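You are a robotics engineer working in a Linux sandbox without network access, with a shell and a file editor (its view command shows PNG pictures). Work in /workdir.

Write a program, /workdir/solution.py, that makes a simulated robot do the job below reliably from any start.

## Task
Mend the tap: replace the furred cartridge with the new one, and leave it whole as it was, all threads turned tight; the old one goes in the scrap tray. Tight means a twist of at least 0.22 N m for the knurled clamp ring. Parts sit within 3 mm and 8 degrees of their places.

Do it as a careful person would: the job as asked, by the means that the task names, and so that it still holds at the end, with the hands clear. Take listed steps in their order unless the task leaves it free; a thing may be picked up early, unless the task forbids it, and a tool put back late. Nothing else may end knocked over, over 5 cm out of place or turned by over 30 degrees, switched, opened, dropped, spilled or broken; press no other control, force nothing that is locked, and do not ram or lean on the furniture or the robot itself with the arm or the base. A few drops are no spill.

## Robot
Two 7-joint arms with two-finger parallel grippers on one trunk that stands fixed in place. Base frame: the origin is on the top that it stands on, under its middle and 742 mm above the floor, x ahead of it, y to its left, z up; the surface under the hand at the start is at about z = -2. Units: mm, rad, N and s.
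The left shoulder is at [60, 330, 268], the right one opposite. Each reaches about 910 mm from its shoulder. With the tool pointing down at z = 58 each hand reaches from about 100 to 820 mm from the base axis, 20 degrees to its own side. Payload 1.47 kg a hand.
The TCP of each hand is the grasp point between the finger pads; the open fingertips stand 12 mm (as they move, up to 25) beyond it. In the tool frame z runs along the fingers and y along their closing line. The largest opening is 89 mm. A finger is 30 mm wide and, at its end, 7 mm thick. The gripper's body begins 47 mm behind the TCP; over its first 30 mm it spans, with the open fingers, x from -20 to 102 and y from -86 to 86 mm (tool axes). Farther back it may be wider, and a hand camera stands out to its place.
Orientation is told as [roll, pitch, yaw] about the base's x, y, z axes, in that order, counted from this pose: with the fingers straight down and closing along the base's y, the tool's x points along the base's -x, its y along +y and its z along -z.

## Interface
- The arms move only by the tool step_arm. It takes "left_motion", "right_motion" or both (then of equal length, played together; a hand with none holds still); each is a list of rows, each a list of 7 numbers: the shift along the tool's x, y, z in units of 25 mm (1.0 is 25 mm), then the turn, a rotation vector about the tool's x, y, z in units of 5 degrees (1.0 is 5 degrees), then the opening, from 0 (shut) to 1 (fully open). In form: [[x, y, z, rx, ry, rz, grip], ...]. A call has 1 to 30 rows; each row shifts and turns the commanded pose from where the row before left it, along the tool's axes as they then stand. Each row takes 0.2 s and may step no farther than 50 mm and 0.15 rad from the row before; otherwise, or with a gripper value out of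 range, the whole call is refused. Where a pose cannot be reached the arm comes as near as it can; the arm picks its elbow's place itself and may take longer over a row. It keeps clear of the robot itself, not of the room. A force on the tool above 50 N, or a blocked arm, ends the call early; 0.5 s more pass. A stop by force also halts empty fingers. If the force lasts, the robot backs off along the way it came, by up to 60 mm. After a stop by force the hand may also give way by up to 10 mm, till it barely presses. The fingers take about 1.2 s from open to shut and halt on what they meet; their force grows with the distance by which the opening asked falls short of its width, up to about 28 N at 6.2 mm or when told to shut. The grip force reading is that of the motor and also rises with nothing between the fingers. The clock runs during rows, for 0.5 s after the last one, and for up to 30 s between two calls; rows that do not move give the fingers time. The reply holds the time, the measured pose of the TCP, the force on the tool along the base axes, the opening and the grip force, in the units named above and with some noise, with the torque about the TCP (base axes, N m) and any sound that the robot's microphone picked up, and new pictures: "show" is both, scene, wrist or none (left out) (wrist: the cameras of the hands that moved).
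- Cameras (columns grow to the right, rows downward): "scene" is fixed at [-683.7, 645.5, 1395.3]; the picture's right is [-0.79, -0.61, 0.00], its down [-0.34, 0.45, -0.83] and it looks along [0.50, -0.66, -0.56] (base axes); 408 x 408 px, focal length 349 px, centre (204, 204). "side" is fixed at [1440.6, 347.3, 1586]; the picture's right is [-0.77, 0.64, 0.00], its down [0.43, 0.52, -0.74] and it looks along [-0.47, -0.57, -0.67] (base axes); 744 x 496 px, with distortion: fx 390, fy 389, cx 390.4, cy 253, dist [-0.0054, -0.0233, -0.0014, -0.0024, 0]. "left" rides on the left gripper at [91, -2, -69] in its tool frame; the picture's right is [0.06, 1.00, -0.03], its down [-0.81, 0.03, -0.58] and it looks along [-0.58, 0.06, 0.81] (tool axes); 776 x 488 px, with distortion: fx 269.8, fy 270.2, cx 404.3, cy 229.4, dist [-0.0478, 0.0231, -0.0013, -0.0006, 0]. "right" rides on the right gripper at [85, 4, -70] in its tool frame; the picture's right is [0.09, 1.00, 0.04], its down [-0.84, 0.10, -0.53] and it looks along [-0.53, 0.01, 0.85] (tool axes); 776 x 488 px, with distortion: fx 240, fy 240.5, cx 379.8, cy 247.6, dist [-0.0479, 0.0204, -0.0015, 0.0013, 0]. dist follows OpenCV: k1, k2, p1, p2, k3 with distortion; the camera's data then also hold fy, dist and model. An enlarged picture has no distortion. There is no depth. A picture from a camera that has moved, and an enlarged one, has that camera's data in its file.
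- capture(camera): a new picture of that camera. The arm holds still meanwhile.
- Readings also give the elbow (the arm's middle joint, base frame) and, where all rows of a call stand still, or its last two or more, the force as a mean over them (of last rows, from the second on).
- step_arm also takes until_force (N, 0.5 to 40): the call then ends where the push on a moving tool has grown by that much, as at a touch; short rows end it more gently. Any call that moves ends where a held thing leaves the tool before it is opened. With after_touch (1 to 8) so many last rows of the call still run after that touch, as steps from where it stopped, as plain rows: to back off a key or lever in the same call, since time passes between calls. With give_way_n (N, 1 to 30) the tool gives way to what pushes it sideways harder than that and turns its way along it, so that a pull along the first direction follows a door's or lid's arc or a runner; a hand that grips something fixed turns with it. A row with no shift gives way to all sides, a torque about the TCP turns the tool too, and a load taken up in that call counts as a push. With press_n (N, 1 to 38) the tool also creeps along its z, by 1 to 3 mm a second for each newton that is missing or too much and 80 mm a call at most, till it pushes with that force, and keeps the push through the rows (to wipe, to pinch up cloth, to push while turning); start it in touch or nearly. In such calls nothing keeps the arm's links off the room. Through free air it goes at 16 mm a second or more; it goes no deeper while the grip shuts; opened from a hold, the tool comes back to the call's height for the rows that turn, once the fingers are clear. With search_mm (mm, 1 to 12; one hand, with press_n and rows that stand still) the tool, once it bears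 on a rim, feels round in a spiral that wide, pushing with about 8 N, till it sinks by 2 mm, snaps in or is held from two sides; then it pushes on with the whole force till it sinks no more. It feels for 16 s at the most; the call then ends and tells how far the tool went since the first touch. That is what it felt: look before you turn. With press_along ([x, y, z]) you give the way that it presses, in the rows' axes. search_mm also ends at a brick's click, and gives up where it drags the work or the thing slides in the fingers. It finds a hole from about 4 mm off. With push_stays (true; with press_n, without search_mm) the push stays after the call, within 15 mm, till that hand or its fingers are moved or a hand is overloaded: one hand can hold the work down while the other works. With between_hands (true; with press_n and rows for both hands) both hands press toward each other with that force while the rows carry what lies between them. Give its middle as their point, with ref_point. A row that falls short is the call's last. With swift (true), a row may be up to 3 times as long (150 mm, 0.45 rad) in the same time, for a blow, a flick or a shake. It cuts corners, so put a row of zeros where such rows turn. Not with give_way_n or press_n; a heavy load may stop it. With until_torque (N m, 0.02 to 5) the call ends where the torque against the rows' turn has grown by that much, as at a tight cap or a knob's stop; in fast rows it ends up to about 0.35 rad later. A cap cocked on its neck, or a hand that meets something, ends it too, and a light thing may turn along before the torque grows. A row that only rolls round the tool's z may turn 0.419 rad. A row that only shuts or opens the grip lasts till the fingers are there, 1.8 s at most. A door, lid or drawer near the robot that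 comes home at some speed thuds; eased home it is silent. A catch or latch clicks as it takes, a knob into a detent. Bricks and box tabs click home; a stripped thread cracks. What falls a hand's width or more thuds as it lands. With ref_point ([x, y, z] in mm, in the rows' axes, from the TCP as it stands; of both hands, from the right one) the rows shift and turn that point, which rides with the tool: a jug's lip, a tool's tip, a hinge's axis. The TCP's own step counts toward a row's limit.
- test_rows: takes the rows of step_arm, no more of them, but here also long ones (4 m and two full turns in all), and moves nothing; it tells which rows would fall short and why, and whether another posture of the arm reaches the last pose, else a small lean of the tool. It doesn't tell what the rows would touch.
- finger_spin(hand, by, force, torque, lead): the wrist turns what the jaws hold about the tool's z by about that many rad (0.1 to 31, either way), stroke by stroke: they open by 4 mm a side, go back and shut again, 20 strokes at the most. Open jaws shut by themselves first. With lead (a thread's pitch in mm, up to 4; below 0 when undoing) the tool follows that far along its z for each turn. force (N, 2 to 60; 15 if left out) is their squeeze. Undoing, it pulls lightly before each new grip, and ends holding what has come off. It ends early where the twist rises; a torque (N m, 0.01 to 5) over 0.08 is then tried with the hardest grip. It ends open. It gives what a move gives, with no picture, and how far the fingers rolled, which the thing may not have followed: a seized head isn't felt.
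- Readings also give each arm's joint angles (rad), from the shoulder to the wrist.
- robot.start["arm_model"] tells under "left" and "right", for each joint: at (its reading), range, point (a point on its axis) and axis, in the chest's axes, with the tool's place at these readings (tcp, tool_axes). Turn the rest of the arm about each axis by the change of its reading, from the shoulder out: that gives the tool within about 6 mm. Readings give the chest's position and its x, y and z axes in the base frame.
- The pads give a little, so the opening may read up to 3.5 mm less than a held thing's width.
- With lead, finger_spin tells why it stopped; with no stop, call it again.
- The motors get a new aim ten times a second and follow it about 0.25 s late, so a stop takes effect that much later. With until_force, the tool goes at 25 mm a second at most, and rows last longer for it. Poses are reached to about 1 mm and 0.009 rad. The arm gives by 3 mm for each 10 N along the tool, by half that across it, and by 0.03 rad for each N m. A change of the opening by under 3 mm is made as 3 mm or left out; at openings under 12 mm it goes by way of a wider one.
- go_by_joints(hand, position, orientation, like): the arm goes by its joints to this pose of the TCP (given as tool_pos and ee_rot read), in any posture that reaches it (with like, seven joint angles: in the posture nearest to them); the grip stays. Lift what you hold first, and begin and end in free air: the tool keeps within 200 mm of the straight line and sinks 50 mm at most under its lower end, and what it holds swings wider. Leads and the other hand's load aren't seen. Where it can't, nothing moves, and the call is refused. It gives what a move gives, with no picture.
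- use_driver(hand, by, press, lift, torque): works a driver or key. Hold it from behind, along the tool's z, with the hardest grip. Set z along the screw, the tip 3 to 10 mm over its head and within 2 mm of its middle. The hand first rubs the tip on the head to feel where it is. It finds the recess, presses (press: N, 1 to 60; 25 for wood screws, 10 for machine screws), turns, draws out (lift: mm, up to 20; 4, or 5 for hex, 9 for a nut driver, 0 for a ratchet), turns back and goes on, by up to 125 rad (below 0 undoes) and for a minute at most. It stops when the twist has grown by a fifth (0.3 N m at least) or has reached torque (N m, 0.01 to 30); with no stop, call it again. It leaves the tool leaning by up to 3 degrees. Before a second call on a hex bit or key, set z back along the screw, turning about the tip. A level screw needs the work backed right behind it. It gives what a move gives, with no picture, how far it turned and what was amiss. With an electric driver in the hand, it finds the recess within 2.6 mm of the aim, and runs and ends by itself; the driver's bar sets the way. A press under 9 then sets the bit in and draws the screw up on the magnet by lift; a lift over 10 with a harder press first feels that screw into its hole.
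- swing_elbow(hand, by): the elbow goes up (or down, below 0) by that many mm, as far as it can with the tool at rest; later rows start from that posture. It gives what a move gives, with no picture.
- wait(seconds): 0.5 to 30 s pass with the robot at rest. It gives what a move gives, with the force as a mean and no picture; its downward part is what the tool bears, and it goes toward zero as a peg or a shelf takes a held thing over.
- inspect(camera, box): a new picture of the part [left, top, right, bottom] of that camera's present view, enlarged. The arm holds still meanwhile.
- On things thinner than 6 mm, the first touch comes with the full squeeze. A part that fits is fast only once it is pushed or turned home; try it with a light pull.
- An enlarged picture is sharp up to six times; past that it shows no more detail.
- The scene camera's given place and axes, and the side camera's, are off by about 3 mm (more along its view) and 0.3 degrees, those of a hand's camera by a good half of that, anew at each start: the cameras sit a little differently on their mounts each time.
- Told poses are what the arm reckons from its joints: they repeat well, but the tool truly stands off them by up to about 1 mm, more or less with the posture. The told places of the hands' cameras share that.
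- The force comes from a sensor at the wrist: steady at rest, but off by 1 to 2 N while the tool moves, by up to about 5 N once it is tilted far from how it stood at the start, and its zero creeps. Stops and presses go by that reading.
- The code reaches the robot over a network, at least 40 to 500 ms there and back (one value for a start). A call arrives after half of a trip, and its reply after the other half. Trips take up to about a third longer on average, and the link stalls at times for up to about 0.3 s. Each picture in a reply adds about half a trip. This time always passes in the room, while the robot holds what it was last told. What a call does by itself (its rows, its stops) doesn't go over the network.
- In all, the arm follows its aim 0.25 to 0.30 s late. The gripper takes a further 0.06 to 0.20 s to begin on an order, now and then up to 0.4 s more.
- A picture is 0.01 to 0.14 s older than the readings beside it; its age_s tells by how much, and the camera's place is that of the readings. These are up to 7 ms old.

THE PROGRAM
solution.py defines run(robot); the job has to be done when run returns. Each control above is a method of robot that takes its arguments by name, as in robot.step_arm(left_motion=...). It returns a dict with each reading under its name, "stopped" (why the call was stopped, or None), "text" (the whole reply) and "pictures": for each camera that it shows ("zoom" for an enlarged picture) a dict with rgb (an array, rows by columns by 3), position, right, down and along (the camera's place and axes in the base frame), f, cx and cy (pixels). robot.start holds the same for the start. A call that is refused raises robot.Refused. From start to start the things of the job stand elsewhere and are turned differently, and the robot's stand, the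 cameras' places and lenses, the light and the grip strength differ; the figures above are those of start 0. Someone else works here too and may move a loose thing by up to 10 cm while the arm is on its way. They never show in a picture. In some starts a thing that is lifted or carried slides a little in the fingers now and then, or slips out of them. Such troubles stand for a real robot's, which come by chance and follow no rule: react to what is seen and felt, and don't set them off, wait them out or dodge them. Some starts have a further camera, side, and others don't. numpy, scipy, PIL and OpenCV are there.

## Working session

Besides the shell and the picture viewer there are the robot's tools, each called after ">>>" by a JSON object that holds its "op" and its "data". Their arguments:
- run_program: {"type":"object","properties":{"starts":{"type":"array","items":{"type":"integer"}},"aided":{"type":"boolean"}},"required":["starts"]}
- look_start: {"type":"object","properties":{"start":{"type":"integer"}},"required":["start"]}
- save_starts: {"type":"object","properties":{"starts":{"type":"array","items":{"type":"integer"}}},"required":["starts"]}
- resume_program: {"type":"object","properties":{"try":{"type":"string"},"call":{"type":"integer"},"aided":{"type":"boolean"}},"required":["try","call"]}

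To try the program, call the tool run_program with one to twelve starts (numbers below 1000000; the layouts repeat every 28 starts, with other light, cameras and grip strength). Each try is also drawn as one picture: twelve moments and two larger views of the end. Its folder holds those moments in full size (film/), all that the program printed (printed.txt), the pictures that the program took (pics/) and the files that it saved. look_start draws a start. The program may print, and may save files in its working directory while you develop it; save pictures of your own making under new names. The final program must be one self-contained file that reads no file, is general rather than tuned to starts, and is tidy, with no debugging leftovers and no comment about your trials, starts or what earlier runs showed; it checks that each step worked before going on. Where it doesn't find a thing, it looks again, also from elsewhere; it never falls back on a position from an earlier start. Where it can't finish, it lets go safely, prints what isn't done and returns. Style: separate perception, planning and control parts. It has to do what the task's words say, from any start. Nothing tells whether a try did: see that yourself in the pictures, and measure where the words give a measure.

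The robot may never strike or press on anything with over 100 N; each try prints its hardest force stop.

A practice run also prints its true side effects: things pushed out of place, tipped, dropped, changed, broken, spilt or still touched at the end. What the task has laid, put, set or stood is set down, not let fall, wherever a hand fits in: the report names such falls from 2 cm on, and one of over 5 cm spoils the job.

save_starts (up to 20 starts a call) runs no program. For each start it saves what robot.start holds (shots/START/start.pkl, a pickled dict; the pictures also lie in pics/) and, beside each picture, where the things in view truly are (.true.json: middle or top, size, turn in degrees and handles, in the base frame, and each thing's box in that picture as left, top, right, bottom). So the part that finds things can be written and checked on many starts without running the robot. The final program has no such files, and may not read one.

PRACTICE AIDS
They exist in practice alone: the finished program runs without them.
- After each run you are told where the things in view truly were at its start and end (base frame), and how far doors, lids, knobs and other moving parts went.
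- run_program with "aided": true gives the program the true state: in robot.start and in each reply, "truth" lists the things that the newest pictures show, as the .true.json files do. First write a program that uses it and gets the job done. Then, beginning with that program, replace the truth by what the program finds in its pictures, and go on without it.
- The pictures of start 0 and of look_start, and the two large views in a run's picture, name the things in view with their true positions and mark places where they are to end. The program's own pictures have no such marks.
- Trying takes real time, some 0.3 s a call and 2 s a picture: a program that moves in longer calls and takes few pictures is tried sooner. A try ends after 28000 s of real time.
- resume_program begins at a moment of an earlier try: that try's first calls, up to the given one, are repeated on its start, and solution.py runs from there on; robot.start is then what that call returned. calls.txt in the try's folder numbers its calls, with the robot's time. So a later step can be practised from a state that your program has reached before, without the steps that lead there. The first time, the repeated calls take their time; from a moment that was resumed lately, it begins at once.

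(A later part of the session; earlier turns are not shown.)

```bash
cd /workdir && cat src/p0_model.py src/p0b_shapes.py
```

```text
"""Mends the mixer tap: lever, dome and ring off, cartridges changed, and all put back.

The file has five parts: the shapes of the things, perception, planning, control and the job.
Lengths are in mm, angles in rad, forces in N and torques in N m.
"""
import contextlib
import itertools
import math
from dataclasses import dataclass, field, replace
from functools import cached_property, lru_cache, partial

import cv2
import numpy as np
from scipy import ndimage, optimize
from scipy.spatial.transform import Rotation

# ======================================================================================
# Geometry and the shapes of the things
# ======================================================================================

UP = np.array([0.0, 0.0, 1.0])
TOOL_DOWN = np.diag([-1.0, 1.0, -1.0])
SHOULDER = {"left": np.array([60.0, 330.0]), "right": np.array([60.0, -330.0])}
SHOULDER_HEIGHT = 268.0
OTHER = {"left": "right", "right": "left"}


def wrap(angle):
    return (angle + math.pi) % (2 * math.pi) - math.pi


def unit(v):
    return v / np.maximum(np.linalg.norm(v, axis=-1, keepdims=True), 1e-9)


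def heading(angle):
    return np.array([math.cos(angle), math.sin(angle), 0.0])


def at_height(p, z):
    return np.array([p[0], p[1], z], float)


def apart(p, q):
    """Level distance between two points."""
    return math.hypot(p[0] - q[0], p[1] - q[1])


def turn(vector):
    return Rotation.from_rotvec(vector).as_matrix()


def tool_axes(yaw, pitch=0.0, roll=0.0):
    return Rotation.from_euler("xyz", [roll, pitch, yaw]).as_matrix() @ TOOL_DOWN


def fingertip(width):
    """How far the fingertips stand beyond the TCP; they swing on 55 mm links."""
    return math.sqrt(55.0 ** 2 - (width / 2 - 9.0) ** 2) - 30.0


@dataclass
class Pose:
    p: np.ndarray
    R: np.ndarray

    @staticmethod
    def upright(p, yaw=0.0):
        return Pose(np.array(p, float), turn(yaw * UP))

    def __matmul__(self, other):
        return Pose(self.p + self.R @ other.p, self.R @ other.R)

    def inverse(self):
        return Pose(-self.R.T @ self.p, self.R.T)

    def lifted(self, height):
        return Pose(self.p + height * UP, self.R)

    def backed(self, distance):
        """A tool's pose drawn back along its fingers."""
        return Pose(self.p - distance * self.R[:, 2], self.R)

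    def raised(self, distance):
        """A tool's pose drawn upward as far as that can be without moving along its closing line."""
        return Pose(self.p + distance * unit(UP - self.R[2, 1] * self.R[:, 1]), self.R)

    def apply(self, points):
        return np.asarray(points, float) @ self.R.T + self.p

    @property
    def yaw(self):
        return math.atan2(self.R[1, 0] - self.R[0, 1], self.R[0, 0] + self.R[1, 1])

    @property
    def tilt(self):
        return math.acos(np.clip(self.R[2, 2], -1, 1))


@dataclass
class Solid:
    """Points along a solid's edges, and a test for points inside it.

    A row of edges holds the point, the edge's direction, the normals of the two faces that meet
    there, and 1 if they meet at a crease.
    """
    edges: np.ndarray
    contains: object

    def lifted(self, height):
        return Solid(self.edges + height * np.eye(13)[2], lambda points: self.contains(points - height * UP))

    def rough(self):
        """The same solid as a mere bulk, whose edges are not looked for."""
        return Solid(self.edges * (np.arange(13) < 6), self.contains)


def lathe(*profile):
    """A solid of revolution about z, from its (radius, height) corners in anticlockwise order."""
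    corners = np.array(profile, float)
    sides = np.roll(corners, -1, 0) - corners
    normals = unit(sides[:, ::-1] * (1, -1))
    step = 2 * math.pi / 48
    angles = np.arange(48) * step

    def around(r, z, offset=0.0):
        return np.c_[r * np.cos(angles + offset), r * np.sin(angles + offset), np.full(48, z)]

    rows = []
    for corner, side, normal, before in zip(corners, sides, normals, np.roll(normals, 1, 0)):
        if corner[0] > 0:
            rows.append(np.c_[around(*corner), around(1, 0, math.pi / 2), around(*normal), around(*before),
                              np.full(48, normal @ before < 0.8)])
        count = min(8, int(abs(side[1]) / 2.5))
        for t in (np.arange(count) + 0.5) / max(count, 1):
            if corner[0] + side[0] > 0:
                rows.append(np.c_[around(*(corner + t * side)), around(*unit(side)), around(*normal, step / 2),
                                  around(*normal, -step / 2), np.zeros(48)])
    low = corners[:, 1].min() - 1
    section = np.zeros((int(4 * (corners[:, 1].max() - low)) + 5, int(4 * corners[:, 0].max()) + 5), np.uint8)
    cv2.fillPoly(section, [np.rint(4 * (corners - (0, low))).astype(np.int32)], 1)
    section = cv2.erode(section, np.ones((5, 5), np.uint8)) > 0

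    def contains(points):
        r = np.minimum(4 * np.hypot(points[..., 0], points[..., 1]) + 0.5, section.shape[1] - 1)
        z = np.clip(4 * (points[..., 2] - low) + 0.5, 0, section.shape[0] - 1)
        return section[z.astype(int), r.astype(int)]

    return Solid(np.concatenate(rows), contains)


def block(x, y, z, slope=0.0):
    """A box between the given limits, rising along x by its slope."""
    low, high = np.array([x, y, z], float).T
    rows = []
    for a, b, c in ((0, 1, 2), (1, 2, 0), (2, 0, 1)):
        count = min(20, round((high[a] - low[a]) / 1.7))
        for side_b, side_c, i in itertools.product((-1, 1), (-1, 1), range(count)):
            axes = np.eye(3)[[a, b, c]] * [[1], [side_b], [side_c]]
            where = ((2 * i + 1) / count - 1) * 0.9 * axes[0] + axes[1] + axes[2]
            point = (high + low + where * (high - low)) / 2
            rows.append([*(point + slope * point[0] * UP), *(axes[0] + slope * axes[0, 0] * UP), *axes[1:].flat, 1])

    def contains(points):
        level = points - slope * points[..., :1] * UP
        return np.all((level > low + 0.3) & (level < high - 0.3), axis=-1)

    return Solid(np.array(rows), contains)


class Shape:
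    """Solids that form one thing, at a given scale."""

    RAY_STEPS = np.geomspace(1.0, 300.0, 35)[:, None, None]

    def __init__(self, solids, scale=1.0):
        self.solids, self.scale = solids, scale
        self.edges = np.concatenate([solid.edges for solid in solids])
        self.points = self.edges[:, :3] * scale

    def contains(self, points):
        return np.any([solid.contains(points / self.scale) for solid in self.solids], axis=0)

    def pieces(self, pose):
        """The points of each solid, in the room."""
        return [pose.apply(solid.edges[:, :3] * self.scale) for solid in self.solids]

    def hides(self, pose, points, eye):
        """Which points the thing, in that pose, hides from the eye."""
        back = pose.inverse()
        points, eye = back.apply(points), back.apply(eye)
        return self.contains(points + self.RAY_STEPS * unit(eye - points)).any(axis=0)

    def contour(self, pose, eye, every=1):
        """Points and directions, in the thing's axes, of the creases and outlines that the eye sees."""
        sight = pose.inverse().apply(eye) - self.points
        a, b = (np.einsum("ij,ij->i", sight, self.edges[:, i:i + 3]) > 0 for i in (6, 9))
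        shown = np.flatnonzero((a != b) | (a & (self.edges[:, 12] > 0)))[::every]
        shown = shown[~self.hides(pose, pose.apply(self.points[shown]), eye)]
        return self.points[shown], self.edges[shown, 3:6]


@dataclass(eq=False)
class Part:
    """A part of the tap at its nominal size. Its origin is the middle of its foot."""
    name: str
    seat: float     # its foot over the table when it is fitted
    entry: float    # if it stops higher than this over its seat, it bears on a rim
    top: float      # its top over its foot
    width: float    # where the jaws take it
    grip: float     # the fingertips over its foot
    astride: float  # the jaws' opening for a press on its top
    keyed: bool     # whether its turn about its axis matters
    tint: tuple     # the range of its colour, as log(green / blue)
    seen: float     # the share of its contour that has to lie on edges of a picture
    pinches: list   # where else the jaws can take it: middle, closing direction and width
    solids: list    # its round body comes first


def all_round(width, *heights):
    return [(z * UP, heading(i * math.pi / 8), width) for z in heights for i in range(8)]


def by_faces(width, radius):
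    return [(radius * heading(i * math.pi / 4) + width / 2 * UP, UP, width) for i in range(8)]


OLD = Part("furred cartridge", seat=131.3, entry=27.0, top=67.0, width=22.8, grip=36.5, astride=0.0, keyed=True,
           tint=(-0.12, 0.6), seen=0.4,
           pinches=all_round(22.8, 42.5, 50) + all_round(33.0, 8, 24) + [(33.3 * UP, UP, 66.6)],
           solids=[lathe((0, 0), (16.7, 0), (16.7, 33.2), (11.6, 33.2), (11.6, 45.5), (10.7, 46.9), (0, 46.9)),
                   lathe((15, 2.3), (16.8, 2.3), (16.8, 5.4), (15, 5.4)),
                   block((-4.7, 4.7), (-4.7, 4.7), (46.9, 65.4)),
                   block((-2.7, 2.7), (-19.6, -15.3), (24.3, 33.4))])
NEW = replace(OLD, name="new cartridge", tint=(-3.0, -0.12), seen=0.45)
RING = Part("clamp ring", seat=155.0, entry=16.0, top=15.0, width=46.5, grip=1.5, astride=28.0, keyed=False,
            tint=(0.33, 3.0), seen=0.4,
            pinches=all_round(46.5, -2, 3, 7.5, 12, 17) + by_faces(14.5, 16),
            solids=[lathe((23.8, 0), (23.8, 11.4), (22.5, 14), (12, 14), (12, 11), (20, 11), (20, 0))])
DOME = Part("dome", seat=152.0, entry=9.0, top=29.0, width=53.7, grip=3.0, astride=21.0, keyed=False,
            tint=(-0.3, 0.33), seen=0.53,
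            pinches=all_round(53.7, 4, 12, 20) + by_faces(28.0, 8),
            solids=[lathe((27.2, 0), (27.2, 20), (24.5, 20), (24.5, 0)),
                    lathe((27.2, 20), (26.3, 22), (23.6, 25.8), (16.5, 28.5), (12.7, 28.5), (12.7, 20))])
HANDLE = [(np.array([x, 0, 15.6 + 0.14 * x]), unit(np.array(closing)), width)
          for x in (50, 80) for closing, width in (((-0.14, 0, 1), 8.5), ((0, 1, 0), 17.5))]
LEVER = Part("lever", seat=183.9, entry=8.0, top=23.9, width=42.1, grip=3.0, astride=0.0, keyed=True,
             tint=DOME.tint, seen=0.55,
             pinches=all_round(42.1, 4, 12) + HANDLE,
             solids=[lathe((0, 0), (21, 0), (21, 19.8), (18.1, 23.9), (0, 23.9)),
                     block((15, 97.2), (-8, 8), (12.6, 18.6), slope=0.14),
                     block((-4.8, 4.8), (0.9, 6.7), (23.9, 24)),
                     block((-4.8, 4.8), (-6.7, -0.9), (23.9, 24)),
                     block((-5.2, 5.2), (-5.2, 5.2), (-0.1, 0))])

PLATE_MIDDLE, PLATE_SIZE, PLATE_TOP = 67.3, (249.3, 163.0), 58.1
NECK_TOP = 164.1
TAP_BODY = [lathe((26.4, PLATE_TOP), (26.4, 150.6), (17, 150.6), (17, PLATE_TOP)),
            lathe((20.1, 150.6), (20.1, 162.4), (19.5, NECK_TOP), (17.9, NECK_TOP), (17, 150.6)),
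            block((-57.4, 191.9), (-81.5, 81.5), (PLATE_TOP - 0.1, PLATE_TOP)),
            block((-57.4, 191.9), (-81.5, 81.5), (20, PLATE_TOP - 1)).rough(),
            block((20, 175), (-11, 11), (75, 108), slope=0.22).rough()]
TRAY_SIZE, TRAY_RIM, TRAY_FLOOR = (154.0, 124.0), 35.0, 4.0
STAND_SEAT, STAND_TOP = 11.3, 19.0
TRAY = Shape([block((-80, 80), (-65, 65), (-TRAY_FLOOR, TRAY_RIM - TRAY_FLOOR))])
STAND = Shape([lathe((0, 0), (58, 0), (58, STAND_TOP), (0, STAND_TOP))])
ARM_FOOT = Shape([lathe((0, 0), (72, 0), (72, 260), (0, 260)), block((-85, 85), (-85, 85), (0, 6))])
TRUNK = Shape([lathe((0, 0), (60, 0), (60, 50), (45, 260), (0, 260))])


def tap_shape(parts, scale, unsure=None):
    """The tap with these parts on it; the unsure one only hides what is behind it."""
    return Shape(TAP_BODY + [(solid.rough() if part is unsure else solid).lifted(part.seat)
                             for part in parts for solid in part.solids], scale)


@lru_cache
def finger_shape(width):
    """The fingers and their links in the tool's axes."""
    tip = fingertip(width)
    return Shape([block((-16, 16), sorted((side * (width / 2 - 0.5), side * (width / 2 + thick))), (-60, tip - back))
                  for side in (1, -1) for thick, back in ((9, -1), (16, 18), (42, 45))])
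```

```bash
cd /workdir && cat src/p1_vision.py
```

```text
# ======================================================================================
# Perception
# ======================================================================================

CELL = 3.0
PLAN = np.stack(np.meshgrid(np.arange(-100, 850, CELL), np.arange(-950, 950, CELL), 0.0, indexing="ij"), -1)[:, :, 0]


def cells(points):
    index = np.rint((points[..., :2] - PLAN[0, 0, :2]) / CELL).astype(int)
    return index[..., 0].clip(0, PLAN.shape[0] - 1), index[..., 1].clip(0, PLAN.shape[1] - 1)


def footprint(points):
    """The cells of the plan that lie between the points."""
    hull = cv2.convexHull(np.rint((points[:, 1::-1] - PLAN[0, 0, 1::-1]) / CELL).astype(np.int32))
    return cv2.fillConvexPoly(np.zeros(PLAN.shape[:2], np.uint8), hull, 1) > 0


def sample(image, pixels):
    """An image's values at a table of pixel places; zero beyond its border."""
    pixels = pixels.astype(np.float32)
    return cv2.remap(image, pixels[..., 0], pixels[..., 1], cv2.INTER_LINEAR)


def blur(image, sigma):
    return cv2.GaussianBlur(image, (0, 0), sigma)


def gradients(lab):
    return [cv2.Sobel(blur(lab, 0.8), -1, dx, 1 - dx, scale=1 / 8) for dx in (1, 0)]


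def edge_strength(gx, gy, nx, ny):
    """How much the colour changes along a normal, and not across it."""
    along, across = (np.sqrt(np.einsum("...c,...c", g, g)) for g in (gx * nx + gy * ny, gy * nx - gx * ny))
    return along, np.maximum(along - 1.5 * across, 0)


class View:
    """An undistorted picture with its camera's pose and the things that stand in its way."""

    def __init__(self, picture, camera, tool, cover):
        self.rgb, self.f = np.ascontiguousarray(picture["rgb"]), picture["f"]
        self.centre = np.array([picture["cx"], picture["cy"]]) - 0.5
        self.camera, self.tool, self.cover = camera, tool, cover
        self.maps = {}

    @cached_property
    def lab(self):
        return cv2.cvtColor(self.rgb.astype(np.float32) / 255, cv2.COLOR_RGB2Lab)

    @cached_property
    def gradients(self):
        return gradients(self.lab)

    def project(self, points):
        local = (points - self.camera.p) @ self.camera.R
        return self.centre + self.f * local[..., :2] / np.maximum(local[..., 2:], 1.0)

    def ray(self, pixel):
        return unit(self.camera.R @ (*(pixel - self.centre), self.f))

    def at_level(self, pixel, z):
        ray = self.ray(pixel)
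        return self.camera.p + ray * (z - self.camera.p[2]) / min(ray[2], -1e-3)

    def pixels_per_mm(self, point):
        return self.f / max((point - self.camera.p) @ self.camera.R[:, 2], 50.0)

    def shows(self, points):
        pixels = self.project(points)
        shown = np.all((pixels > 3) & (pixels < np.array(self.rgb.shape[1::-1]) - 4), axis=-1)
        for shape, pose in self.cover:
            shown[shown] = ~shape.hides(pose, points[shown], self.camera.p)
        return shown

    def contour(self, shape, pose, every=1, entire=False):
        """The visible contour of a thing, or its entire one: points in the room, their pixels and normals."""
        points, tangents = shape.contour(pose, self.camera.p, every)
        shown = slice(None) if entire else self.shows(pose.apply(points))
        points, ahead = pose.apply(points[shown]), pose.apply((points + tangents)[shown])
        pixels = self.project(points)
        return points, pixels, unit(self.project(ahead) - pixels)[:, ::-1] * (1, -1)

    def edges_near(self, pixels, normals, spread):
        """For each contour pixel, how far off along its normal an edge lies, and how surely."""
        reach = math.ceil(2.5 * spread) + 1
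        steps = np.arange(-reach, reach + 1)
        places = pixels[:, None] + steps[:, None] * normals[:, None]
        change, clean = edge_strength(*(sample(g, places) for g in self.gradients), *normals.T[..., None, None])
        left, middle, right = change[:, :-2], change[:, 1:-1], change[:, 2:]
        peak = (middle > left) & (middle >= right)
        offset = steps[1:-1] + peak * (right - left) / np.maximum(4 * middle - 2 * left - 2 * right, 1e-6)
        strength = clean[:, 1:-1] ** 2
        weight = peak * strength / (strength + 1.0) * np.exp(-0.5 * (offset / spread) ** 2)
        return (weight ** 2 * offset).sum(axis=1) / ((weight ** 2).sum(axis=1) + 1e-9), weight.max(axis=1)

    def support(self, shape, pose, mm=1.5):
        """The share of a thing's contour that lies about that near to edges."""
        _, pixels, normals = self.contour(shape, pose, every=2, entire=True)
        return self.edges_near(pixels, normals, max(1.0, mm * self.pixels_per_mm(pose.p)))[1].mean()

    def tint(self, points):
        colours = sample(self.rgb, self.project(points)[None])[0] + 8.0
        return np.median(np.log(colours[:, 1] / colours[:, 2]))

    def edge_maps(self, shrink):
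        """For eight directions, how much more edge each place has than its surroundings."""
        if shrink not in self.maps:
            gx, gy = gradients(cv2.resize(self.lab, None, fx=1 / shrink, fy=1 / shrink, interpolation=cv2.INTER_AREA))
            maps = []
            for angle in np.arange(8) * math.pi / 8:
                strength = edge_strength(gx, gy, math.cos(angle), math.sin(angle))[1]
                near = blur(cv2.dilate(strength / (strength + 1.5), np.ones((3, 3))), 0.8)
                maps.append(np.pad(near - 0.7 * blur(near, 8), 1))
            self.maps[shrink] = np.array(maps)
        return self.maps[shrink]


@dataclass
class Sighting:
    score: float
    pose: Pose
    scale: float = 1.0


def ranked(sightings):
    return sorted(sightings, key=lambda sighting: -sighting.score)


def best_of(sightings):
    return max(sightings, key=lambda sighting: sighting.score, default=Sighting(0.0, Pose.upright(0 * UP)))


def fit(shape, guess, views, doubt, axes=np.eye(3), spread=2.0, size_doubt=0.0):
    """Moves a thing's contour onto the edges in the views.

    doubt tells how far the guess may be off along and about the axes. The score is the share of
    the contour that lies on edges.
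    """
    pose, change, score, scale = guess, np.zeros(7), 0.0, shape.scale
    prior = np.diag(1 / np.maximum([*doubt, size_doubt], 1e-6) ** 2)
    for mm in (*np.geomspace(spread, 0.35, 10), 0.35):
        matrix, pull, support = prior.copy(), -prior @ change, []
        for view in views:
            points, pixels, normals = view.contour(shape, pose)
            if len(points) < 15:
                continue
            tolerance = max(1.0, mm * view.pixels_per_mm(points.mean(axis=0)))
            offset, weight = view.edges_near(pixels, normals, tolerance)
            moves = [*axes.T, *(np.cross(axis, points - pose.p) for axis in axes.T), points - pose.p]
            slopes = np.array([((view.project(points + m / 1e3) - pixels) * normals).sum(axis=1) for m in moves]) * 1e3
            matrix += slopes * weight @ slopes.T / tolerance ** 2
            pull += slopes * weight @ offset / tolerance ** 2
            support.extend(weight)
        change += np.linalg.solve(matrix, pull)
        pose = Pose(guess.p + axes @ change[:3], turn(axes @ change[3:6]) @ guess.R)
        shape = Shape(shape.solids, scale * (1 + change[6]))
        score = sum(support) / max(len(support), 80)
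    return Sighting(score, pose, shape.scale)


def scan(shape, guess, views, radius):
    """Slides a thing's contour over the pictures and gives the level shift that suits it best."""
    span = np.linspace(-radius, radius, 41)
    shifts, total = np.stack(np.meshgrid(span, span, 0.0), -1)[:, :, 0], np.zeros((41, 41))
    for view in views:
        points, pixels, normals = view.contour(shape, guess, every=2, entire=radius > 20)
        if len(points) < 25:
            return Sighting(0.0, guess)
        middle = np.median(points, axis=0)
        density = view.pixels_per_mm(middle)
        shrink, stride = max(1, round(density / 1.2)), 1 + (radius > 20)
        maps = view.edge_maps(shrink)
        reach = math.ceil(1.2 * radius * density / shrink / stride)
        steps = stride * np.arange(-reach, reach + 1)
        columns, rows = np.rint((pixels.T + 0.5) / shrink + 0.5).astype(int)[..., None] + steps
        directions = np.rint(np.arctan2(normals[:, 1], normals[:, 0]) * 8 / math.pi).astype(int) % 8
        scores = maps[directions[:, None, None], rows.clip(0, maps.shape[1] - 1)[:, :, None],
                      columns.clip(0, maps.shape[2] - 1)[:, None]].sum(axis=0) / (len(points) + 20)
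        total += sample(scores, reach + (view.project(middle + shifts) - view.project(middle)) / shrink / stride)
    return Sighting(total.max(), Pose(guess.p + shifts.reshape(-1, 3)[total.argmax()], guess.R), shape.scale)


def search(shape, guesses, view, radius, doubt, axes=np.eye(3), count=4):
    """Looks for a thing around the guesses and fits the likeliest finds."""
    rough = ranked(scan(shape, guess, [view], radius) for guess in guesses)
    return best_of(fit(shape, s.pose, [view], doubt, axes) for s in rough[:count])


def ways_up(part):
    """Orientations all round in which a part may come to rest; a tall one doesn't stand on its head."""
    counts = (1, 8, 14, 20, 14) if part.top > part.width else (1, 8, 14, 20, 14, 8, 1)
    return [turn(step * math.pi / 6 * heading(2 * math.pi * i / count))
            for step, count in enumerate(counts) for i in range(count)]


def search_any_way_up(part, scale, spot, views, radius, count):
    """Looks for a part that rests near a spot: first for its round body, then for its turn about that."""
    body, whole = Shape(part.solids[:1] if part.keyed else part.solids, scale), Shape(part.solids, scale)
    middle = body.points.mean(axis=0)

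    def fitted(shape, guess):
        """A find counts for less if much of it is hidden, if it floats or sinks, or if its colour is wrong."""
        found = fit(shape, guess, views, (5, 5, 1, 0.2, 0.2, 0.2))
        shown = np.mean([view.shows(view.contour(shape, found.pose, 3, True)[0]).mean() for view in views])
        gap = abs(found.pose.apply(body.points)[:, 2].min() - spot[2])
        tint = np.mean([view.tint(found.pose.apply(0.8 * body.points[::5] + 0.2 * middle)) for view in views])
        trust = min(shown / 0.8, 1) * np.interp(gap, (3, 12), (1, 0.75)) * (part.tint[0] < tint < part.tint[1])
        return Sighting(found.score * trust, found.pose)

    guesses = [Pose(spot - at_height(R @ middle, (body.points @ R[2]).min()), R) for R in ways_up(part)]
    rough = [scan(body, guess, views, radius) for guess in guesses]
    found = ranked(fitted(body, s.pose) for s in [rough[0], rough[-1], *ranked(rough[1:-1])[:count]])
    if not part.keyed or found[0].score < 0.25:
        return found[0]
    turns = [max((s.pose @ Pose.upright(0 * UP, i * math.pi / 45) for i in range(90)),
                 key=lambda pose: sum(view.support(whole, pose) for view in views)) for s in found[:1 + count // 2]]
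    fits = [fitted(whole, pose) for pose in turns]
    return best_of(Sighting(min(s.score, 0.1 + np.mean([view.support(body, s.pose, 0.35) for view in views])), s.pose)
                   for s in fits)


def from_above(view, z):
    """The picture as a plan of the level z, in log colours, and where it shows that level."""
    image, eye = sample(view.rgb.astype(np.float32) + 8, view.project(PLAN + z * UP)), view.camera.p
    shown = image[..., 0] > 7.9
    for rays in (points - eye for shape, pose in view.cover for points in shape.pieces(pose)):
        shown &= ~footprint(eye + rays * (z - eye[2]) / np.minimum(rays[:, 2:], -10))
    return np.log(np.maximum(image, 8)), ndimage.minimum_filter(shown, 7)


def table_top(views, z):
    """The cells of the plan where two views show the same grain at the table's level."""
    grains = []
    for view in views:
        image, shown = from_above(view, z)
        tint = image[..., 2] - image[..., 0]
        grain = blur(tint, 1.2) - blur(tint, 4)
        grains.append(shown * grain / np.sqrt(blur(grain ** 2, 3) + 1e-6))
    alike = np.max([blur(a * b, 7) / np.sqrt(blur(a * a, 7) * blur(b * b, 7) + 0.02)
                    for a, b in itertools.combinations(grains, 2)], axis=0)
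    labels, _ = ndimage.label(alike > 0.65)
    return labels == np.bincount(labels.flat, minlength=2)[1:].argmax() + 1


def greyness(image):
    return np.clip(image[..., 2] - image[..., 0], 0.05, 0.35)


def redness(image):
    return np.clip(image[..., 0] - image[..., 1], 0.15, 0.55)


def blueness(image):
    return (np.clip(image[..., 2] - image[..., 0], 0.8, 1.3) - 0.8) * (image[..., 2] > -0.5)


def oddness(image):
    """How much a place differs from the table by its colour or by sharp edges."""
    grey = image.mean(axis=-1)
    return np.clip(np.linalg.norm(image - grey[..., None], axis=-1) + 1.5 * abs(grey - blur(grey, 1.5)), 0.1, 0.32)


def patches(views, top, z, tint, size, count=1):
    """Rectangles at the level z over the table top that stand out from it by a tint, the plainest first."""
    zone = footprint(PLAN[top])
    level, weight = np.zeros((2, *top.shape), np.float32)
    for view in views:
        image, shown = from_above(view, z)
        if np.any(shown & top):
            level += shown * tint(image - np.median(image[shown & top], axis=0))
            weight += shown
    span = np.arange(-(max(size) // CELL), max(size) // CELL + 1) * CELL
    yaws = np.arange(0, math.pi, 0.06) if size[0] != size[1] else [0.0]
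    scores = []
    for yaw in yaws:
        x, y, _ = np.tensordot(turn(-yaw * UP)[:, :2], np.meshgrid(span, span, indexing="ij"), 1)
        beyond = np.maximum(abs(x) - size[0] / 2, abs(y) - size[1] / 2)
        means, shares = [], []
        for kernel in (beyond < 0, (beyond > 0) & (beyond < 25)):
            total, share = (cv2.filter2D(a, -1, kernel / kernel.sum()) for a in (level, weight))
            means.append(total / np.maximum(share, 1e-3))
            shares.append(share)
        scores.append((means[0] - means[1]) * (np.minimum(*shares) > 0.5) * zone)
    score, turned, found = np.max(scores, axis=0), np.argmax(scores, axis=0), []
    for _ in range(count):
        cell = np.unravel_index(score.argmax(), score.shape)
        found.append(Sighting(score[cell], Pose.upright(PLAN[cell] + z * UP, yaws[turned[cell]])))
        score[np.linalg.norm(PLAN - PLAN[cell], axis=-1) < 30 + min(size) / 2] = 0
    return found


def find_tap(views, top, parts):
    """The tap's pose and size, from its grey plate and then its whole contour."""
    def near(p):
        return sorted(views, key=lambda view: apart(view.camera.p, p))[:3]

    rough = []
    for patch in patches(views, top, PLATE_TOP, greyness, PLATE_SIZE, 6):
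        for yaw, scale in itertools.product((patch.pose.yaw, patch.pose.yaw + math.pi), np.arange(0.87, 1.2, 0.035)):
            guess = Pose.upright(at_height(patch.pose.p - PLATE_MIDDLE * scale * heading(yaw), 0), yaw)
            rough.append(scan(tap_shape(parts, scale), guess, near(guess.p), 20))
    fits = [fit(tap_shape(parts, s.scale), s.pose, near(s.pose.p), (15, 15, 8, 0, 0, 0.1), spread=8, size_doubt=0.05)
            for s in ranked(rough)[:3] if s.score > 0.62]
    return best_of(fits) if fits else None


def find_tray(views, top, table):
    found, = patches(views, top, table + 0.8 * TRAY_RIM, redness, TRAY_SIZE)
    return Pose(at_height(found.pose.p, table + TRAY_FLOOR), found.pose.R) if found.score > 0.1 else None


def find_new_cartridge(views, top, table):
    found, = patches(views, top, table + 40, blueness, (30, 30))
    return found.pose.p if found.score > 0.08 else None


def calibrate(shape, views, poses, top, touched):
    """Finds how the camera truly sits on the hand, with the tap's pose and size.

    poses tells where each view saw the tap; the point on its axis at the height top was felt at
    the height touched. Gives the camera's correction and a sighting of the tap.
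    """
    points = [pose.inverse().apply(view.contour(shape, pose, 5)[0]) for view, pose in zip(views, poses)]
    seen = [(view.camera.inverse() @ pose).apply(p) for view, pose, p in zip(views, poses, points)]

    def unpack(x):
        return Pose(x[:3], turn(x[3:6] / 1e3)), poses[0] @ Pose(x[6:9], turn(x[9:12] / 1e3)), 1 + x[12] / 1e3

    def misses(x):
        correction, tap, growth = unpack(x)
        rows = [x[:3] / 3, x[3:6] / 4, tap.R[:2, 2] / 0.003, [(tap.apply(growth * top * UP)[2] - touched) / 0.1]]
        for view, p, target in zip(views, points, seen):
            local = ((view.camera @ correction).inverse() @ tap).apply(growth * p)
            rows.append(((local[:, :2] / local[:, 2:] - target[:, :2] / target[:, 2:]) / 0.003).ravel())
        return np.concatenate(rows)

    correction, tap, growth = unpack(optimize.least_squares(misses, np.zeros(13), loss="soft_l1").x)
    return correction, Sighting(1.0, tap, shape.scale * growth)
```

```bash
cd /workdir && cat src/p2_plan.py
```

```text
# ======================================================================================
# Planning
# ======================================================================================

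JAW_ROOM = 22.0         # how much wider than a part the jaws open round it
PITCHES = (0.0, 0.3, -0.3)
EASY_REACH = 210, 600   # how far from its shoulder a hand points down at any height
KEEP_OFF = 245.0        # how near an open hand may come to the other shoulder
MEETING = (370.0, 0.0)  # where the hands pass a part on
CAMERA = (88, 0, -70)   # roughly where a hand's camera sits, in the tool's axes
WRIST_BACK = 247.0      # from the TCP to the wrist, along the tool
WRIST_ASIDE = 76.0      # and on from there to the forearm, across it
ROUND_WRIST = np.array([50 * (heading(i) * (i > 0) - UP) for i in range(7)])
FORBIDDEN = 20.0        # the strain of a pose in which the wrist would meet something


def outward(hand, p):
    """The yaw in the middle of the wrist's range: the camera faces away from the shoulder."""
    d = p[:2] - SHOULDER[hand]
    return math.atan2(d[1], d[0]) + math.pi


def ceiling(hand, p):
    """How high over p the hand can point down."""
    return SHOULDER_HEIGHT - WRIST_BACK + math.sqrt(max(640 ** 2 - (apart(p, SHOULDER[hand]) - WRIST_ASIDE) ** 2, 0))


def lean_and_yaw(R):
    """Splits a tool's orientation into its lean from straight down and its yaw."""
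    axis = np.cross(-UP, R[:, 2]) + (1e-7, 0, 0)
    lean = unit(axis) * math.atan2(np.linalg.norm(axis), -R[2, 2])
    return lean, Pose(UP, turn(-lean) @ R @ TOOL_DOWN).yaw


@lru_cache
def hand_points(width):
    """Points on the underside of the fingers, the gripper and the camera, in the tool's axes."""
    tip = fingertip(width)
    fingers = [(x, side * (width / 2 + out), tip - back) for x in (-15, 0, 15) for side in (1, -1)
               for out, back in ((0, 0), (8, 0), (16, 18), (30, 40), (42, 50))]
    body = [(x, y, -47) for x in (-20, 10, 40, 70, 102) for y in (-45, -15, 15, 45)]
    return np.array(fingers + body + [(x, y, -77) for x in (-44, 118) for y in (-25, 0, 25)], float)


def wrist_points(hand, tool):
    """Points on the underside of the wrist, in the room."""
    wrist = tool.backed(WRIST_BACK).p
    joint = wrist + WRIST_ASIDE * turn(lean_and_yaw(tool.R)[0]) @ heading(outward(hand, tool.p))
    return np.concatenate([centre + ROUND_WRIST for centre in (joint, wrist, tool.backed(170).p)])


def from_below(part, tool):
    """Whether a grasp leaves the part's top free for the other hand."""
    return tool.R[2, 2] > 0.95 and (part is not LEVER or abs(tool.R[0, 1]) > 0.9)


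def grown(image, mm):
    size = 2 * round(mm / CELL) + 1
    return cv2.dilate(image.astype(np.float32), cv2.getStructuringElement(cv2.MORPH_ELLIPSE, (size, size)))


def excess(value, easy, limit):
    """0 up to the easy value, 1 at the limit, and growing fast beyond it."""
    return np.maximum((value - easy) / (limit - easy), 0) ** 2


def cheapest(options):
    return min(options, key=lambda option: option[0])


def within(pose, size, points):
    return np.all(abs(pose.inverse().apply(points)[..., :2]) < np.array(size) / 2, axis=-1)


@dataclass
class Scene:
    """What is known of the work."""
    top: np.ndarray     # the cells of the plan that are table
    tap: Pose
    scale: float
    tray: Pose
    stand: np.ndarray
    fitted: list        # the parts on the tap, from the bottom up
    loose: dict         # the poses of the parts that lie about
    astray: set = field(default_factory=set)        # loose parts that fell and have not been seen since
    refused: list = field(default_factory=list)     # (hand, pose) that did not work in the present step

    @property
    def table(self):
        return self.tap.p[2]

    @property
    def summit(self):
        """The height of the open tap's highest point: its spindle's end, or its neck."""
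        return self.table + self.scale * (NEW.seat + NEW.top if self.fitted else NECK_TOP)

    def shape(self, part):
        return Shape(part.solids, self.scale)

    def bodies(self, without):
        """The shapes and poses of the tap, the robot's feet and the loose parts but one."""
        return [(tap_shape(self.fitted, self.scale), self.tap), (TRUNK, Pose.upright(self.table * UP)),
                *((ARM_FOOT, Pose.upright(at_height(p, self.table))) for p in SHOULDER.values()),
                *((self.shape(part), pose) for part, pose in self.loose.items() if part is not without)]

    def holders(self):
        return [(TRAY, self.tray), (STAND, Pose.upright(at_height(self.stand, self.table)))]

    def seat(self, part):
        return Pose.upright(self.tap.apply(part.seat * self.scale * UP), self.tap.yaw)

    def floor(self, p):
        """The height on which a loose thing rests at p."""
        if within(self.tap @ Pose.upright((PLATE_MIDDLE * self.scale, 0, 0)), np.multiply(PLATE_SIZE, self.scale), p):
            return self.table + PLATE_TOP * self.scale
        return self.table + TRAY_FLOOR * within(self.tray, TRAY_SIZE, p)

    def grasp(self, part, yaw=0.0, pitch=0.0):
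        """The tool's pose, in the part's axes, that takes it from its top."""
        R = tool_axes(yaw, pitch)
        tips = (part.grip * self.scale + 15 * abs(math.sin(pitch))) * UP
        return Pose(tips - fingertip(part.width * self.scale) * R[:, 2], R)


@dataclass
class Grasp:
    strain: float
    hand: str
    tool: Pose      # in the part's axes
    width: float
    room: float = JAW_ROOM


class Planner:
    """Chooses hands, grasps, places and ways from the heights of all that stands around."""

    UNKNOWN_HEIGHT = 275.0

    def __init__(self, scene, without=None):
        self.scene = scene
        things = np.full(scene.top.shape, scene.table, np.float32)
        for shape, pose in scene.holders() + scene.bodies(without):
            for points in shape.pieces(pose):
                under = footprint(points)
                things[under] = np.maximum(things[under], points[:, 2].max())
            if shape is TRAY:
                things[within(pose, np.subtract(TRAY_SIZE, 24), PLAN)] = pose.p[2]
        taken = things > scene.table + 1
        unknown = ~ndimage.binary_fill_holes(scene.top | (grown(taken, 60) > 0))
        heights = np.where(grown(unknown, 20) > 0, scene.table + self.UNKNOWN_HEIGHT, things)
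        self.heights = [grown(heights, margin) for margin in (4, 15, 30)]
        self.space = CELL * ndimage.distance_transform_edt(~taken & scene.top)
        self.border = CELL * ndimage.distance_transform_edt(~unknown)

    def strain(self, hand, tool, width, room=JAW_ROOM):
        """How awkward a pose is for a hand that is open round that width: 0 is easy, 1 at a limit."""
        back = tool.backed(WRIST_BACK).p - at_height(SHOULDER[hand], SHOULDER_HEIGHT)
        along = back @ tool.R[:, 2]
        stretch = math.hypot(along, math.sqrt(max(back @ back - along ** 2, 0)) - WRIST_ASIDE)
        lean, yaw = lean_and_yaw(tool.R)
        twist = abs(wrap(yaw - outward(hand, tool.p)))
        strain = excess(stretch, 150, 112) + excess(stretch, 580, 630) + excess(twist, 2.3, 2.9) + 0.02 * twist
        strain += excess(apart(tool.p, SHOULDER[OTHER[hand]]), KEEP_OFF + 25, KEEP_OFF)
        wrist = wrist_points(hand, tool)
        points = np.concatenate([tool.apply(hand_points(round(min(width + room, 89)))), wrist[wrist[:, 2] < 220]])
        for centre, radius in ((SHOULDER[hand], 60), (SHOULDER[OTHER[hand]], 135), (0, 35)):
            gap = np.linalg.norm(points[:, :2] - centre, axis=1).min() - radius
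            strain += excess(gap - 40 * excess(np.linalg.norm(lean), 0.3, 1.0), 35, 0)
        if apart(tool.p, self.scene.tap.p) > 25:
            index = cells(points)
            strain += sum(weight * np.clip((heights[index] + 2 - points[:, 2]).max() / 4, 0, None) ** 0.2
                          for weight, heights in zip((2.5, 0.3, 0.07), self.heights))
        strain += FORBIDDEN * np.any(wrist[:, 2] < self.heights[1][cells(wrist)] - 20)
        strain += 2 * sum(other == hand and apart(pose.p, tool.p) < 40 and np.trace(pose.R.T @ tool.R) > 2.9
                          for other, pose in self.scene.refused)
        return strain + np.linalg.norm(lean) / 2

    def sweep(self, hand):
        """The strain and the two ends of the hand's easiest wide turn over the tap."""
        p = (self.scene.seat(RING) @ self.scene.grasp(RING)).p
        yaws = outward(hand, p) + np.arange(-12, 13) * 0.2
        strains = [self.strain(hand, Pose(p, tool_axes(yaw)), RING.width) for yaw in yaws]
        return min((max(strains[i:j + 1]) + 0.08 * (14 - j + i), yaws[i], yaws[j])
                   for i, j in itertools.combinations(range(len(yaws)), 2) if 5 <= j - i <= 14)

    def grasps(self, part, pose, hands, places=(), pitches=PITCHES):
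        """Ways to take an upright part, the easiest first; with places, to bring it to one of them too.

        The new cartridge is best taken with its lug toward the camera.
        """
        width = part.width * self.scene.scale
        found = []
        for hand, pitch in itertools.product(hands, pitches):
            yaws = outward(hand, pose.p) - pose.yaw + np.arange(16) * math.pi / 8
            for yaw in (0, math.pi) if part is LEVER else yaws:
                tool = self.scene.grasp(part, yaw, pitch)
                strain = self.strain(hand, pose @ tool, width) + 0.12 * (1 + tool.R[1, 0]) * (part is NEW)
                strain += min((self.strain(hand, place @ tool, width) for place in places if strain < 3), default=0)
                found.append(Grasp(strain, hand, tool, width))
        return sorted(found, key=lambda grasp: grasp.strain)

    def any_grasp(self, part, pose):
        """The easiest way to take a part that lies any way up, so that it can be stood on its foot."""
        scale, points, found = self.scene.scale, self.scene.shape(part).points[::3], []
        for (middle, closing, width), side, i in itertools.product(part.pinches, (1, -1), range(32)):
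            along = turn(closing * i * math.pi / 16) @ unit(np.cross(closing, (0, 1e-3, 1)))
            R = np.transpose([np.cross(side * closing, along), side * closing, along])
            tool, width = Pose(middle * scale, R).backed(fingertip(width * scale) - 6), width * scale
            inside = tool.inverse().apply(points)
            if (pose @ tool).R[2, 2] > -0.45 or inside[:, 2].min() < -42 or any(
                    finger_shape(round(width + room)).contains(inside).any() for room in (3, 14)):
                continue
            after = 2 / width + (0.5 if from_below(part, tool) else self.standing(part, tool.inverse())[0])
            found += [Grasp(self.strain(hand, pose @ tool, width, room) + after + 6 / room, hand, tool, width, room)
                      for hand in SHOULDER for room in (JAW_ROOM, 9)]
        return min(found, key=lambda grasp: grasp.strain)

    def standing(self, part, hold):
        """How a held part is best set down: the strain, and its pose over the floor.

        Where the hand can't lean far enough, the part is set on its edge and tips onto its foot.
        Where that won't do either, it is laid down as it hangs.
        """
        lean, options = lean_and_yaw(hold.R.T)[0], []
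        points = np.concatenate([self.scene.shape(part).points, hold.inverse().apply(hand_points(round(part.width)))])
        for share in np.linspace(0, 1, 16):
            pose = Pose(0 * UP, turn(-share * lean))
            rise, left = -(points @ pose.R[2]).min(), (1 - share) * np.linalg.norm(lean)
            risk = excess(pose.tilt, 0, math.atan2(part.width, part.top)) + excess(rise, 0, 20)
            options.append((min(risk, 1.5) + excess(left, 0.5, 1.3) + 0.01 * left, pose.lifted(rise)))
        return cheapest(options)

    def meeting(self, part, hold, hand):
        """The pose in which one hand holds a part out to the other, and that other hand's grasp."""
        width, options = part.width * self.scene.scale, []
        facing = turn((math.copysign(math.pi / 2, SHOULDER[hand][1]), 0, 0))
        closing = math.atan2(hold.R[1, 1], hold.R[1, 0])
        for i, yaw in itertools.product(range(16), (closing, closing + math.pi)):
            pose = Pose(at_height(MEETING, self.scene.table + 390), facing) @ Pose.upright(0 * UP, i * math.pi / 8)
            give, take = pose @ hold.inverse(), self.scene.grasp(part, yaw)
            strain = self.strain(hand, give, width) + self.strain(OTHER[hand], pose @ take, width)
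            options.append((strain, give, Grasp(strain, OTHER[hand], take, width)))
        return cheapest(options)[1:]

    def fitter(self):
        """The hand that is to work on the tap."""
        scene = self.scene

        def cost(hand):
            errands = (self.grasps(NEW, scene.loose[NEW], [hand])[0], self.grasps(OLD, scene.tray, [hand])[0])
            return (self.sweep(hand)[0] + self.grasps(LEVER, scene.seat(LEVER), [hand], pitches=[0])[0].strain
                    + 0.1 * excess(apart(scene.tap.p, SHOULDER[hand]), 400, 570)
                    + sum(0.2 * min(grasp.strain, 1.5) for grasp in errands))

        return min(SHOULDER, key=cost)

    def tray_places(self):
        return [self.scene.tray @ Pose.upright((x, y, 0), yaw) for yaw in np.arange(12) * math.pi / 6
                for x, y in ((0, 0), (25, 12), (25, -12), (-25, 12), (-25, -12))]

    def tray_place(self, hold, hand):
        """The strain and the pose of the easiest place in the tray for the held cartridge."""
        return cheapest((self.strain(hand, place @ hold.inverse(), OLD.width) + apart(place.p, self.scene.tray.p) / 200,
                         place) for place in self.tray_places())

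    def parking_place(self, part, hold, hand, start, next_hand):
        """Where a held part can stand on the table with room all round, in easy reach of both hands."""
        spots = PLAN[::7, ::7].reshape(-1, 3) + self.scene.table * UP
        costs = np.linalg.norm(spots - start, axis=1) / 1000
        costs += excess(self.space[cells(spots)], 115, 50) + excess(self.border[cells(spots)], 190, 80)
        for shoulder in (SHOULDER[hand], SHOULDER[next_hand]):
            costs += excess(abs(np.linalg.norm(spots[:, :2] - shoulder, axis=1) - 415), 160, 230)
        outline, width = self.scene.shape(part).points[::10], part.width * self.scene.scale
        stance, options = self.standing(part, hold)[1], []
        for i, yaw in itertools.product(np.argsort(costs)[:90:2], np.arange(16) * math.pi / 8):
            foot = Pose.upright(spots[i], yaw)
            place = foot @ stance
            again = [self.strain(next_hand, foot @ self.scene.grasp(part, side), width) for side in (0, math.pi)]
            cost = costs[i] + self.strain(hand, (place @ hold.inverse()).lifted(8), width) + max(again) / 2
            options.append((cost + excess(self.space[cells(place.apply(outline))].min(), 70, 15), place))
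        return cheapest(options)[1]

    def lookout(self, hand, p, beside=None):
        """A pose high over p, or as near as is easy, from which the camera sees it; or one beside such a pose."""
        scene, yaw = self.scene, math.pi + np.clip(outward(hand, p) - math.pi, -1.6, 1.6)
        radius = np.clip(apart(p, SHOULDER[hand]), *EASY_REACH)
        spot = at_height(SHOULDER[hand], max(scene.table + 310, p[2] + 190)) - radius * heading(yaw)
        tools = [beside @ Pose.upright(120 * heading(0.3 * i)) if beside else Pose(spot, tool_axes(yaw + 0.4 * i))
                 for i in range(-6, 7)]
        tap, around = tap_shape(scene.fitted, scene.scale), [p + 20 * heading(i) for i in range(6)]
        return min(tools, key=lambda tool: (self.strain(hand, tool, 60)
                                            + tap.hides(scene.tap, around, tool.apply(CAMERA)).mean()))

    def route(self, hand, start, goal, load):
        """Poses round the shoulder to over the goal that keep the hand and its load (tool axes) over all things.

        The tool leans only at the two ends.
        """
        ends = []
        for pose in (start, goal):
            lean, yaw = lean_and_yaw(pose.R)
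            side = outward(hand, pose.p)
            ends.append(np.array([pose.p[2], side, apart(pose.p, SHOULDER[hand]), wrap(yaw - side), *lean]))
        level = (min if len(load) else max)(start.p[2], goal.p[2])
        leave, arrive = ([level, end[1], np.clip(end[2], *EASY_REACH), end[3], 0, 0, 0] for end in ends)
        states = [ends[0]]
        for end in (leave, arrive, ends[1]):
            steps = abs(end - states[-1])[1:] / (0.09, 35, 0.25, 0.15, 0.15, 0.15)
            states.extend(np.linspace(states[-1], end, int(steps.max()) + 2)[1:])
        states = np.array(states)
        margin, width = (20, 50) if len(load) else (60, 89)

        def safe_height(pose, margin):
            own = np.concatenate([pose.apply(hand_points(width)), wrist_points(hand, pose)])
            points = np.concatenate([own - 20 * math.sin(pose.tilt) * UP, pose.apply(load)])
            ground = np.maximum(self.heights[1][cells(points)], self.scene.table + margin)
            return (np.minimum(ground + margin, self.scene.table + self.UNKNOWN_HEIGHT + 15) - points[:, 2]).max()

        poses = [Pose(at_height(SHOULDER[hand], 0) - radius * heading(side), turn(lean) @ tool_axes(side + twist))
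                 for _, side, radius, twist, *lean in states]
        heights = np.maximum(np.minimum(states[:, 0], [ceiling(hand, pose.p) for pose in poses]),
                             ndimage.maximum_filter1d([safe_height(pose, margin) for pose in poses], 3))
        over_goal = poses[-1].lifted(max(goal.p[2], safe_height(poses[-1], 30)))
        return [pose.lifted(z) for pose, z in zip(poses, heights)] + [over_goal]

    def resting_spots(self, p):
        """Spots round p on the table and on the tap's plate."""
        steps = np.arange(-200, 201, 80)
        return [at_height(q, z) for q in (p + (x, y, 0) for x in steps for y in steps)
                if apart(p, q) < 270 and self.border[cells(q + 40 * unit(p - q))] > 0
                for z in {self.scene.floor(q + 50 * heading(i)) for i in range(6)}]

    def search_points(self, p):
        """Places that cover the table in reach, beginning and ending at p."""
        grid = [q for q in PLAN[95:290:70, 35::70].reshape(-1, 3) if self.border[cells(q)] > 0]
        return [p] + sorted((q for q in grid if apart(p, q) > 60), key=lambda q: apart(p, q)) + [p]
```

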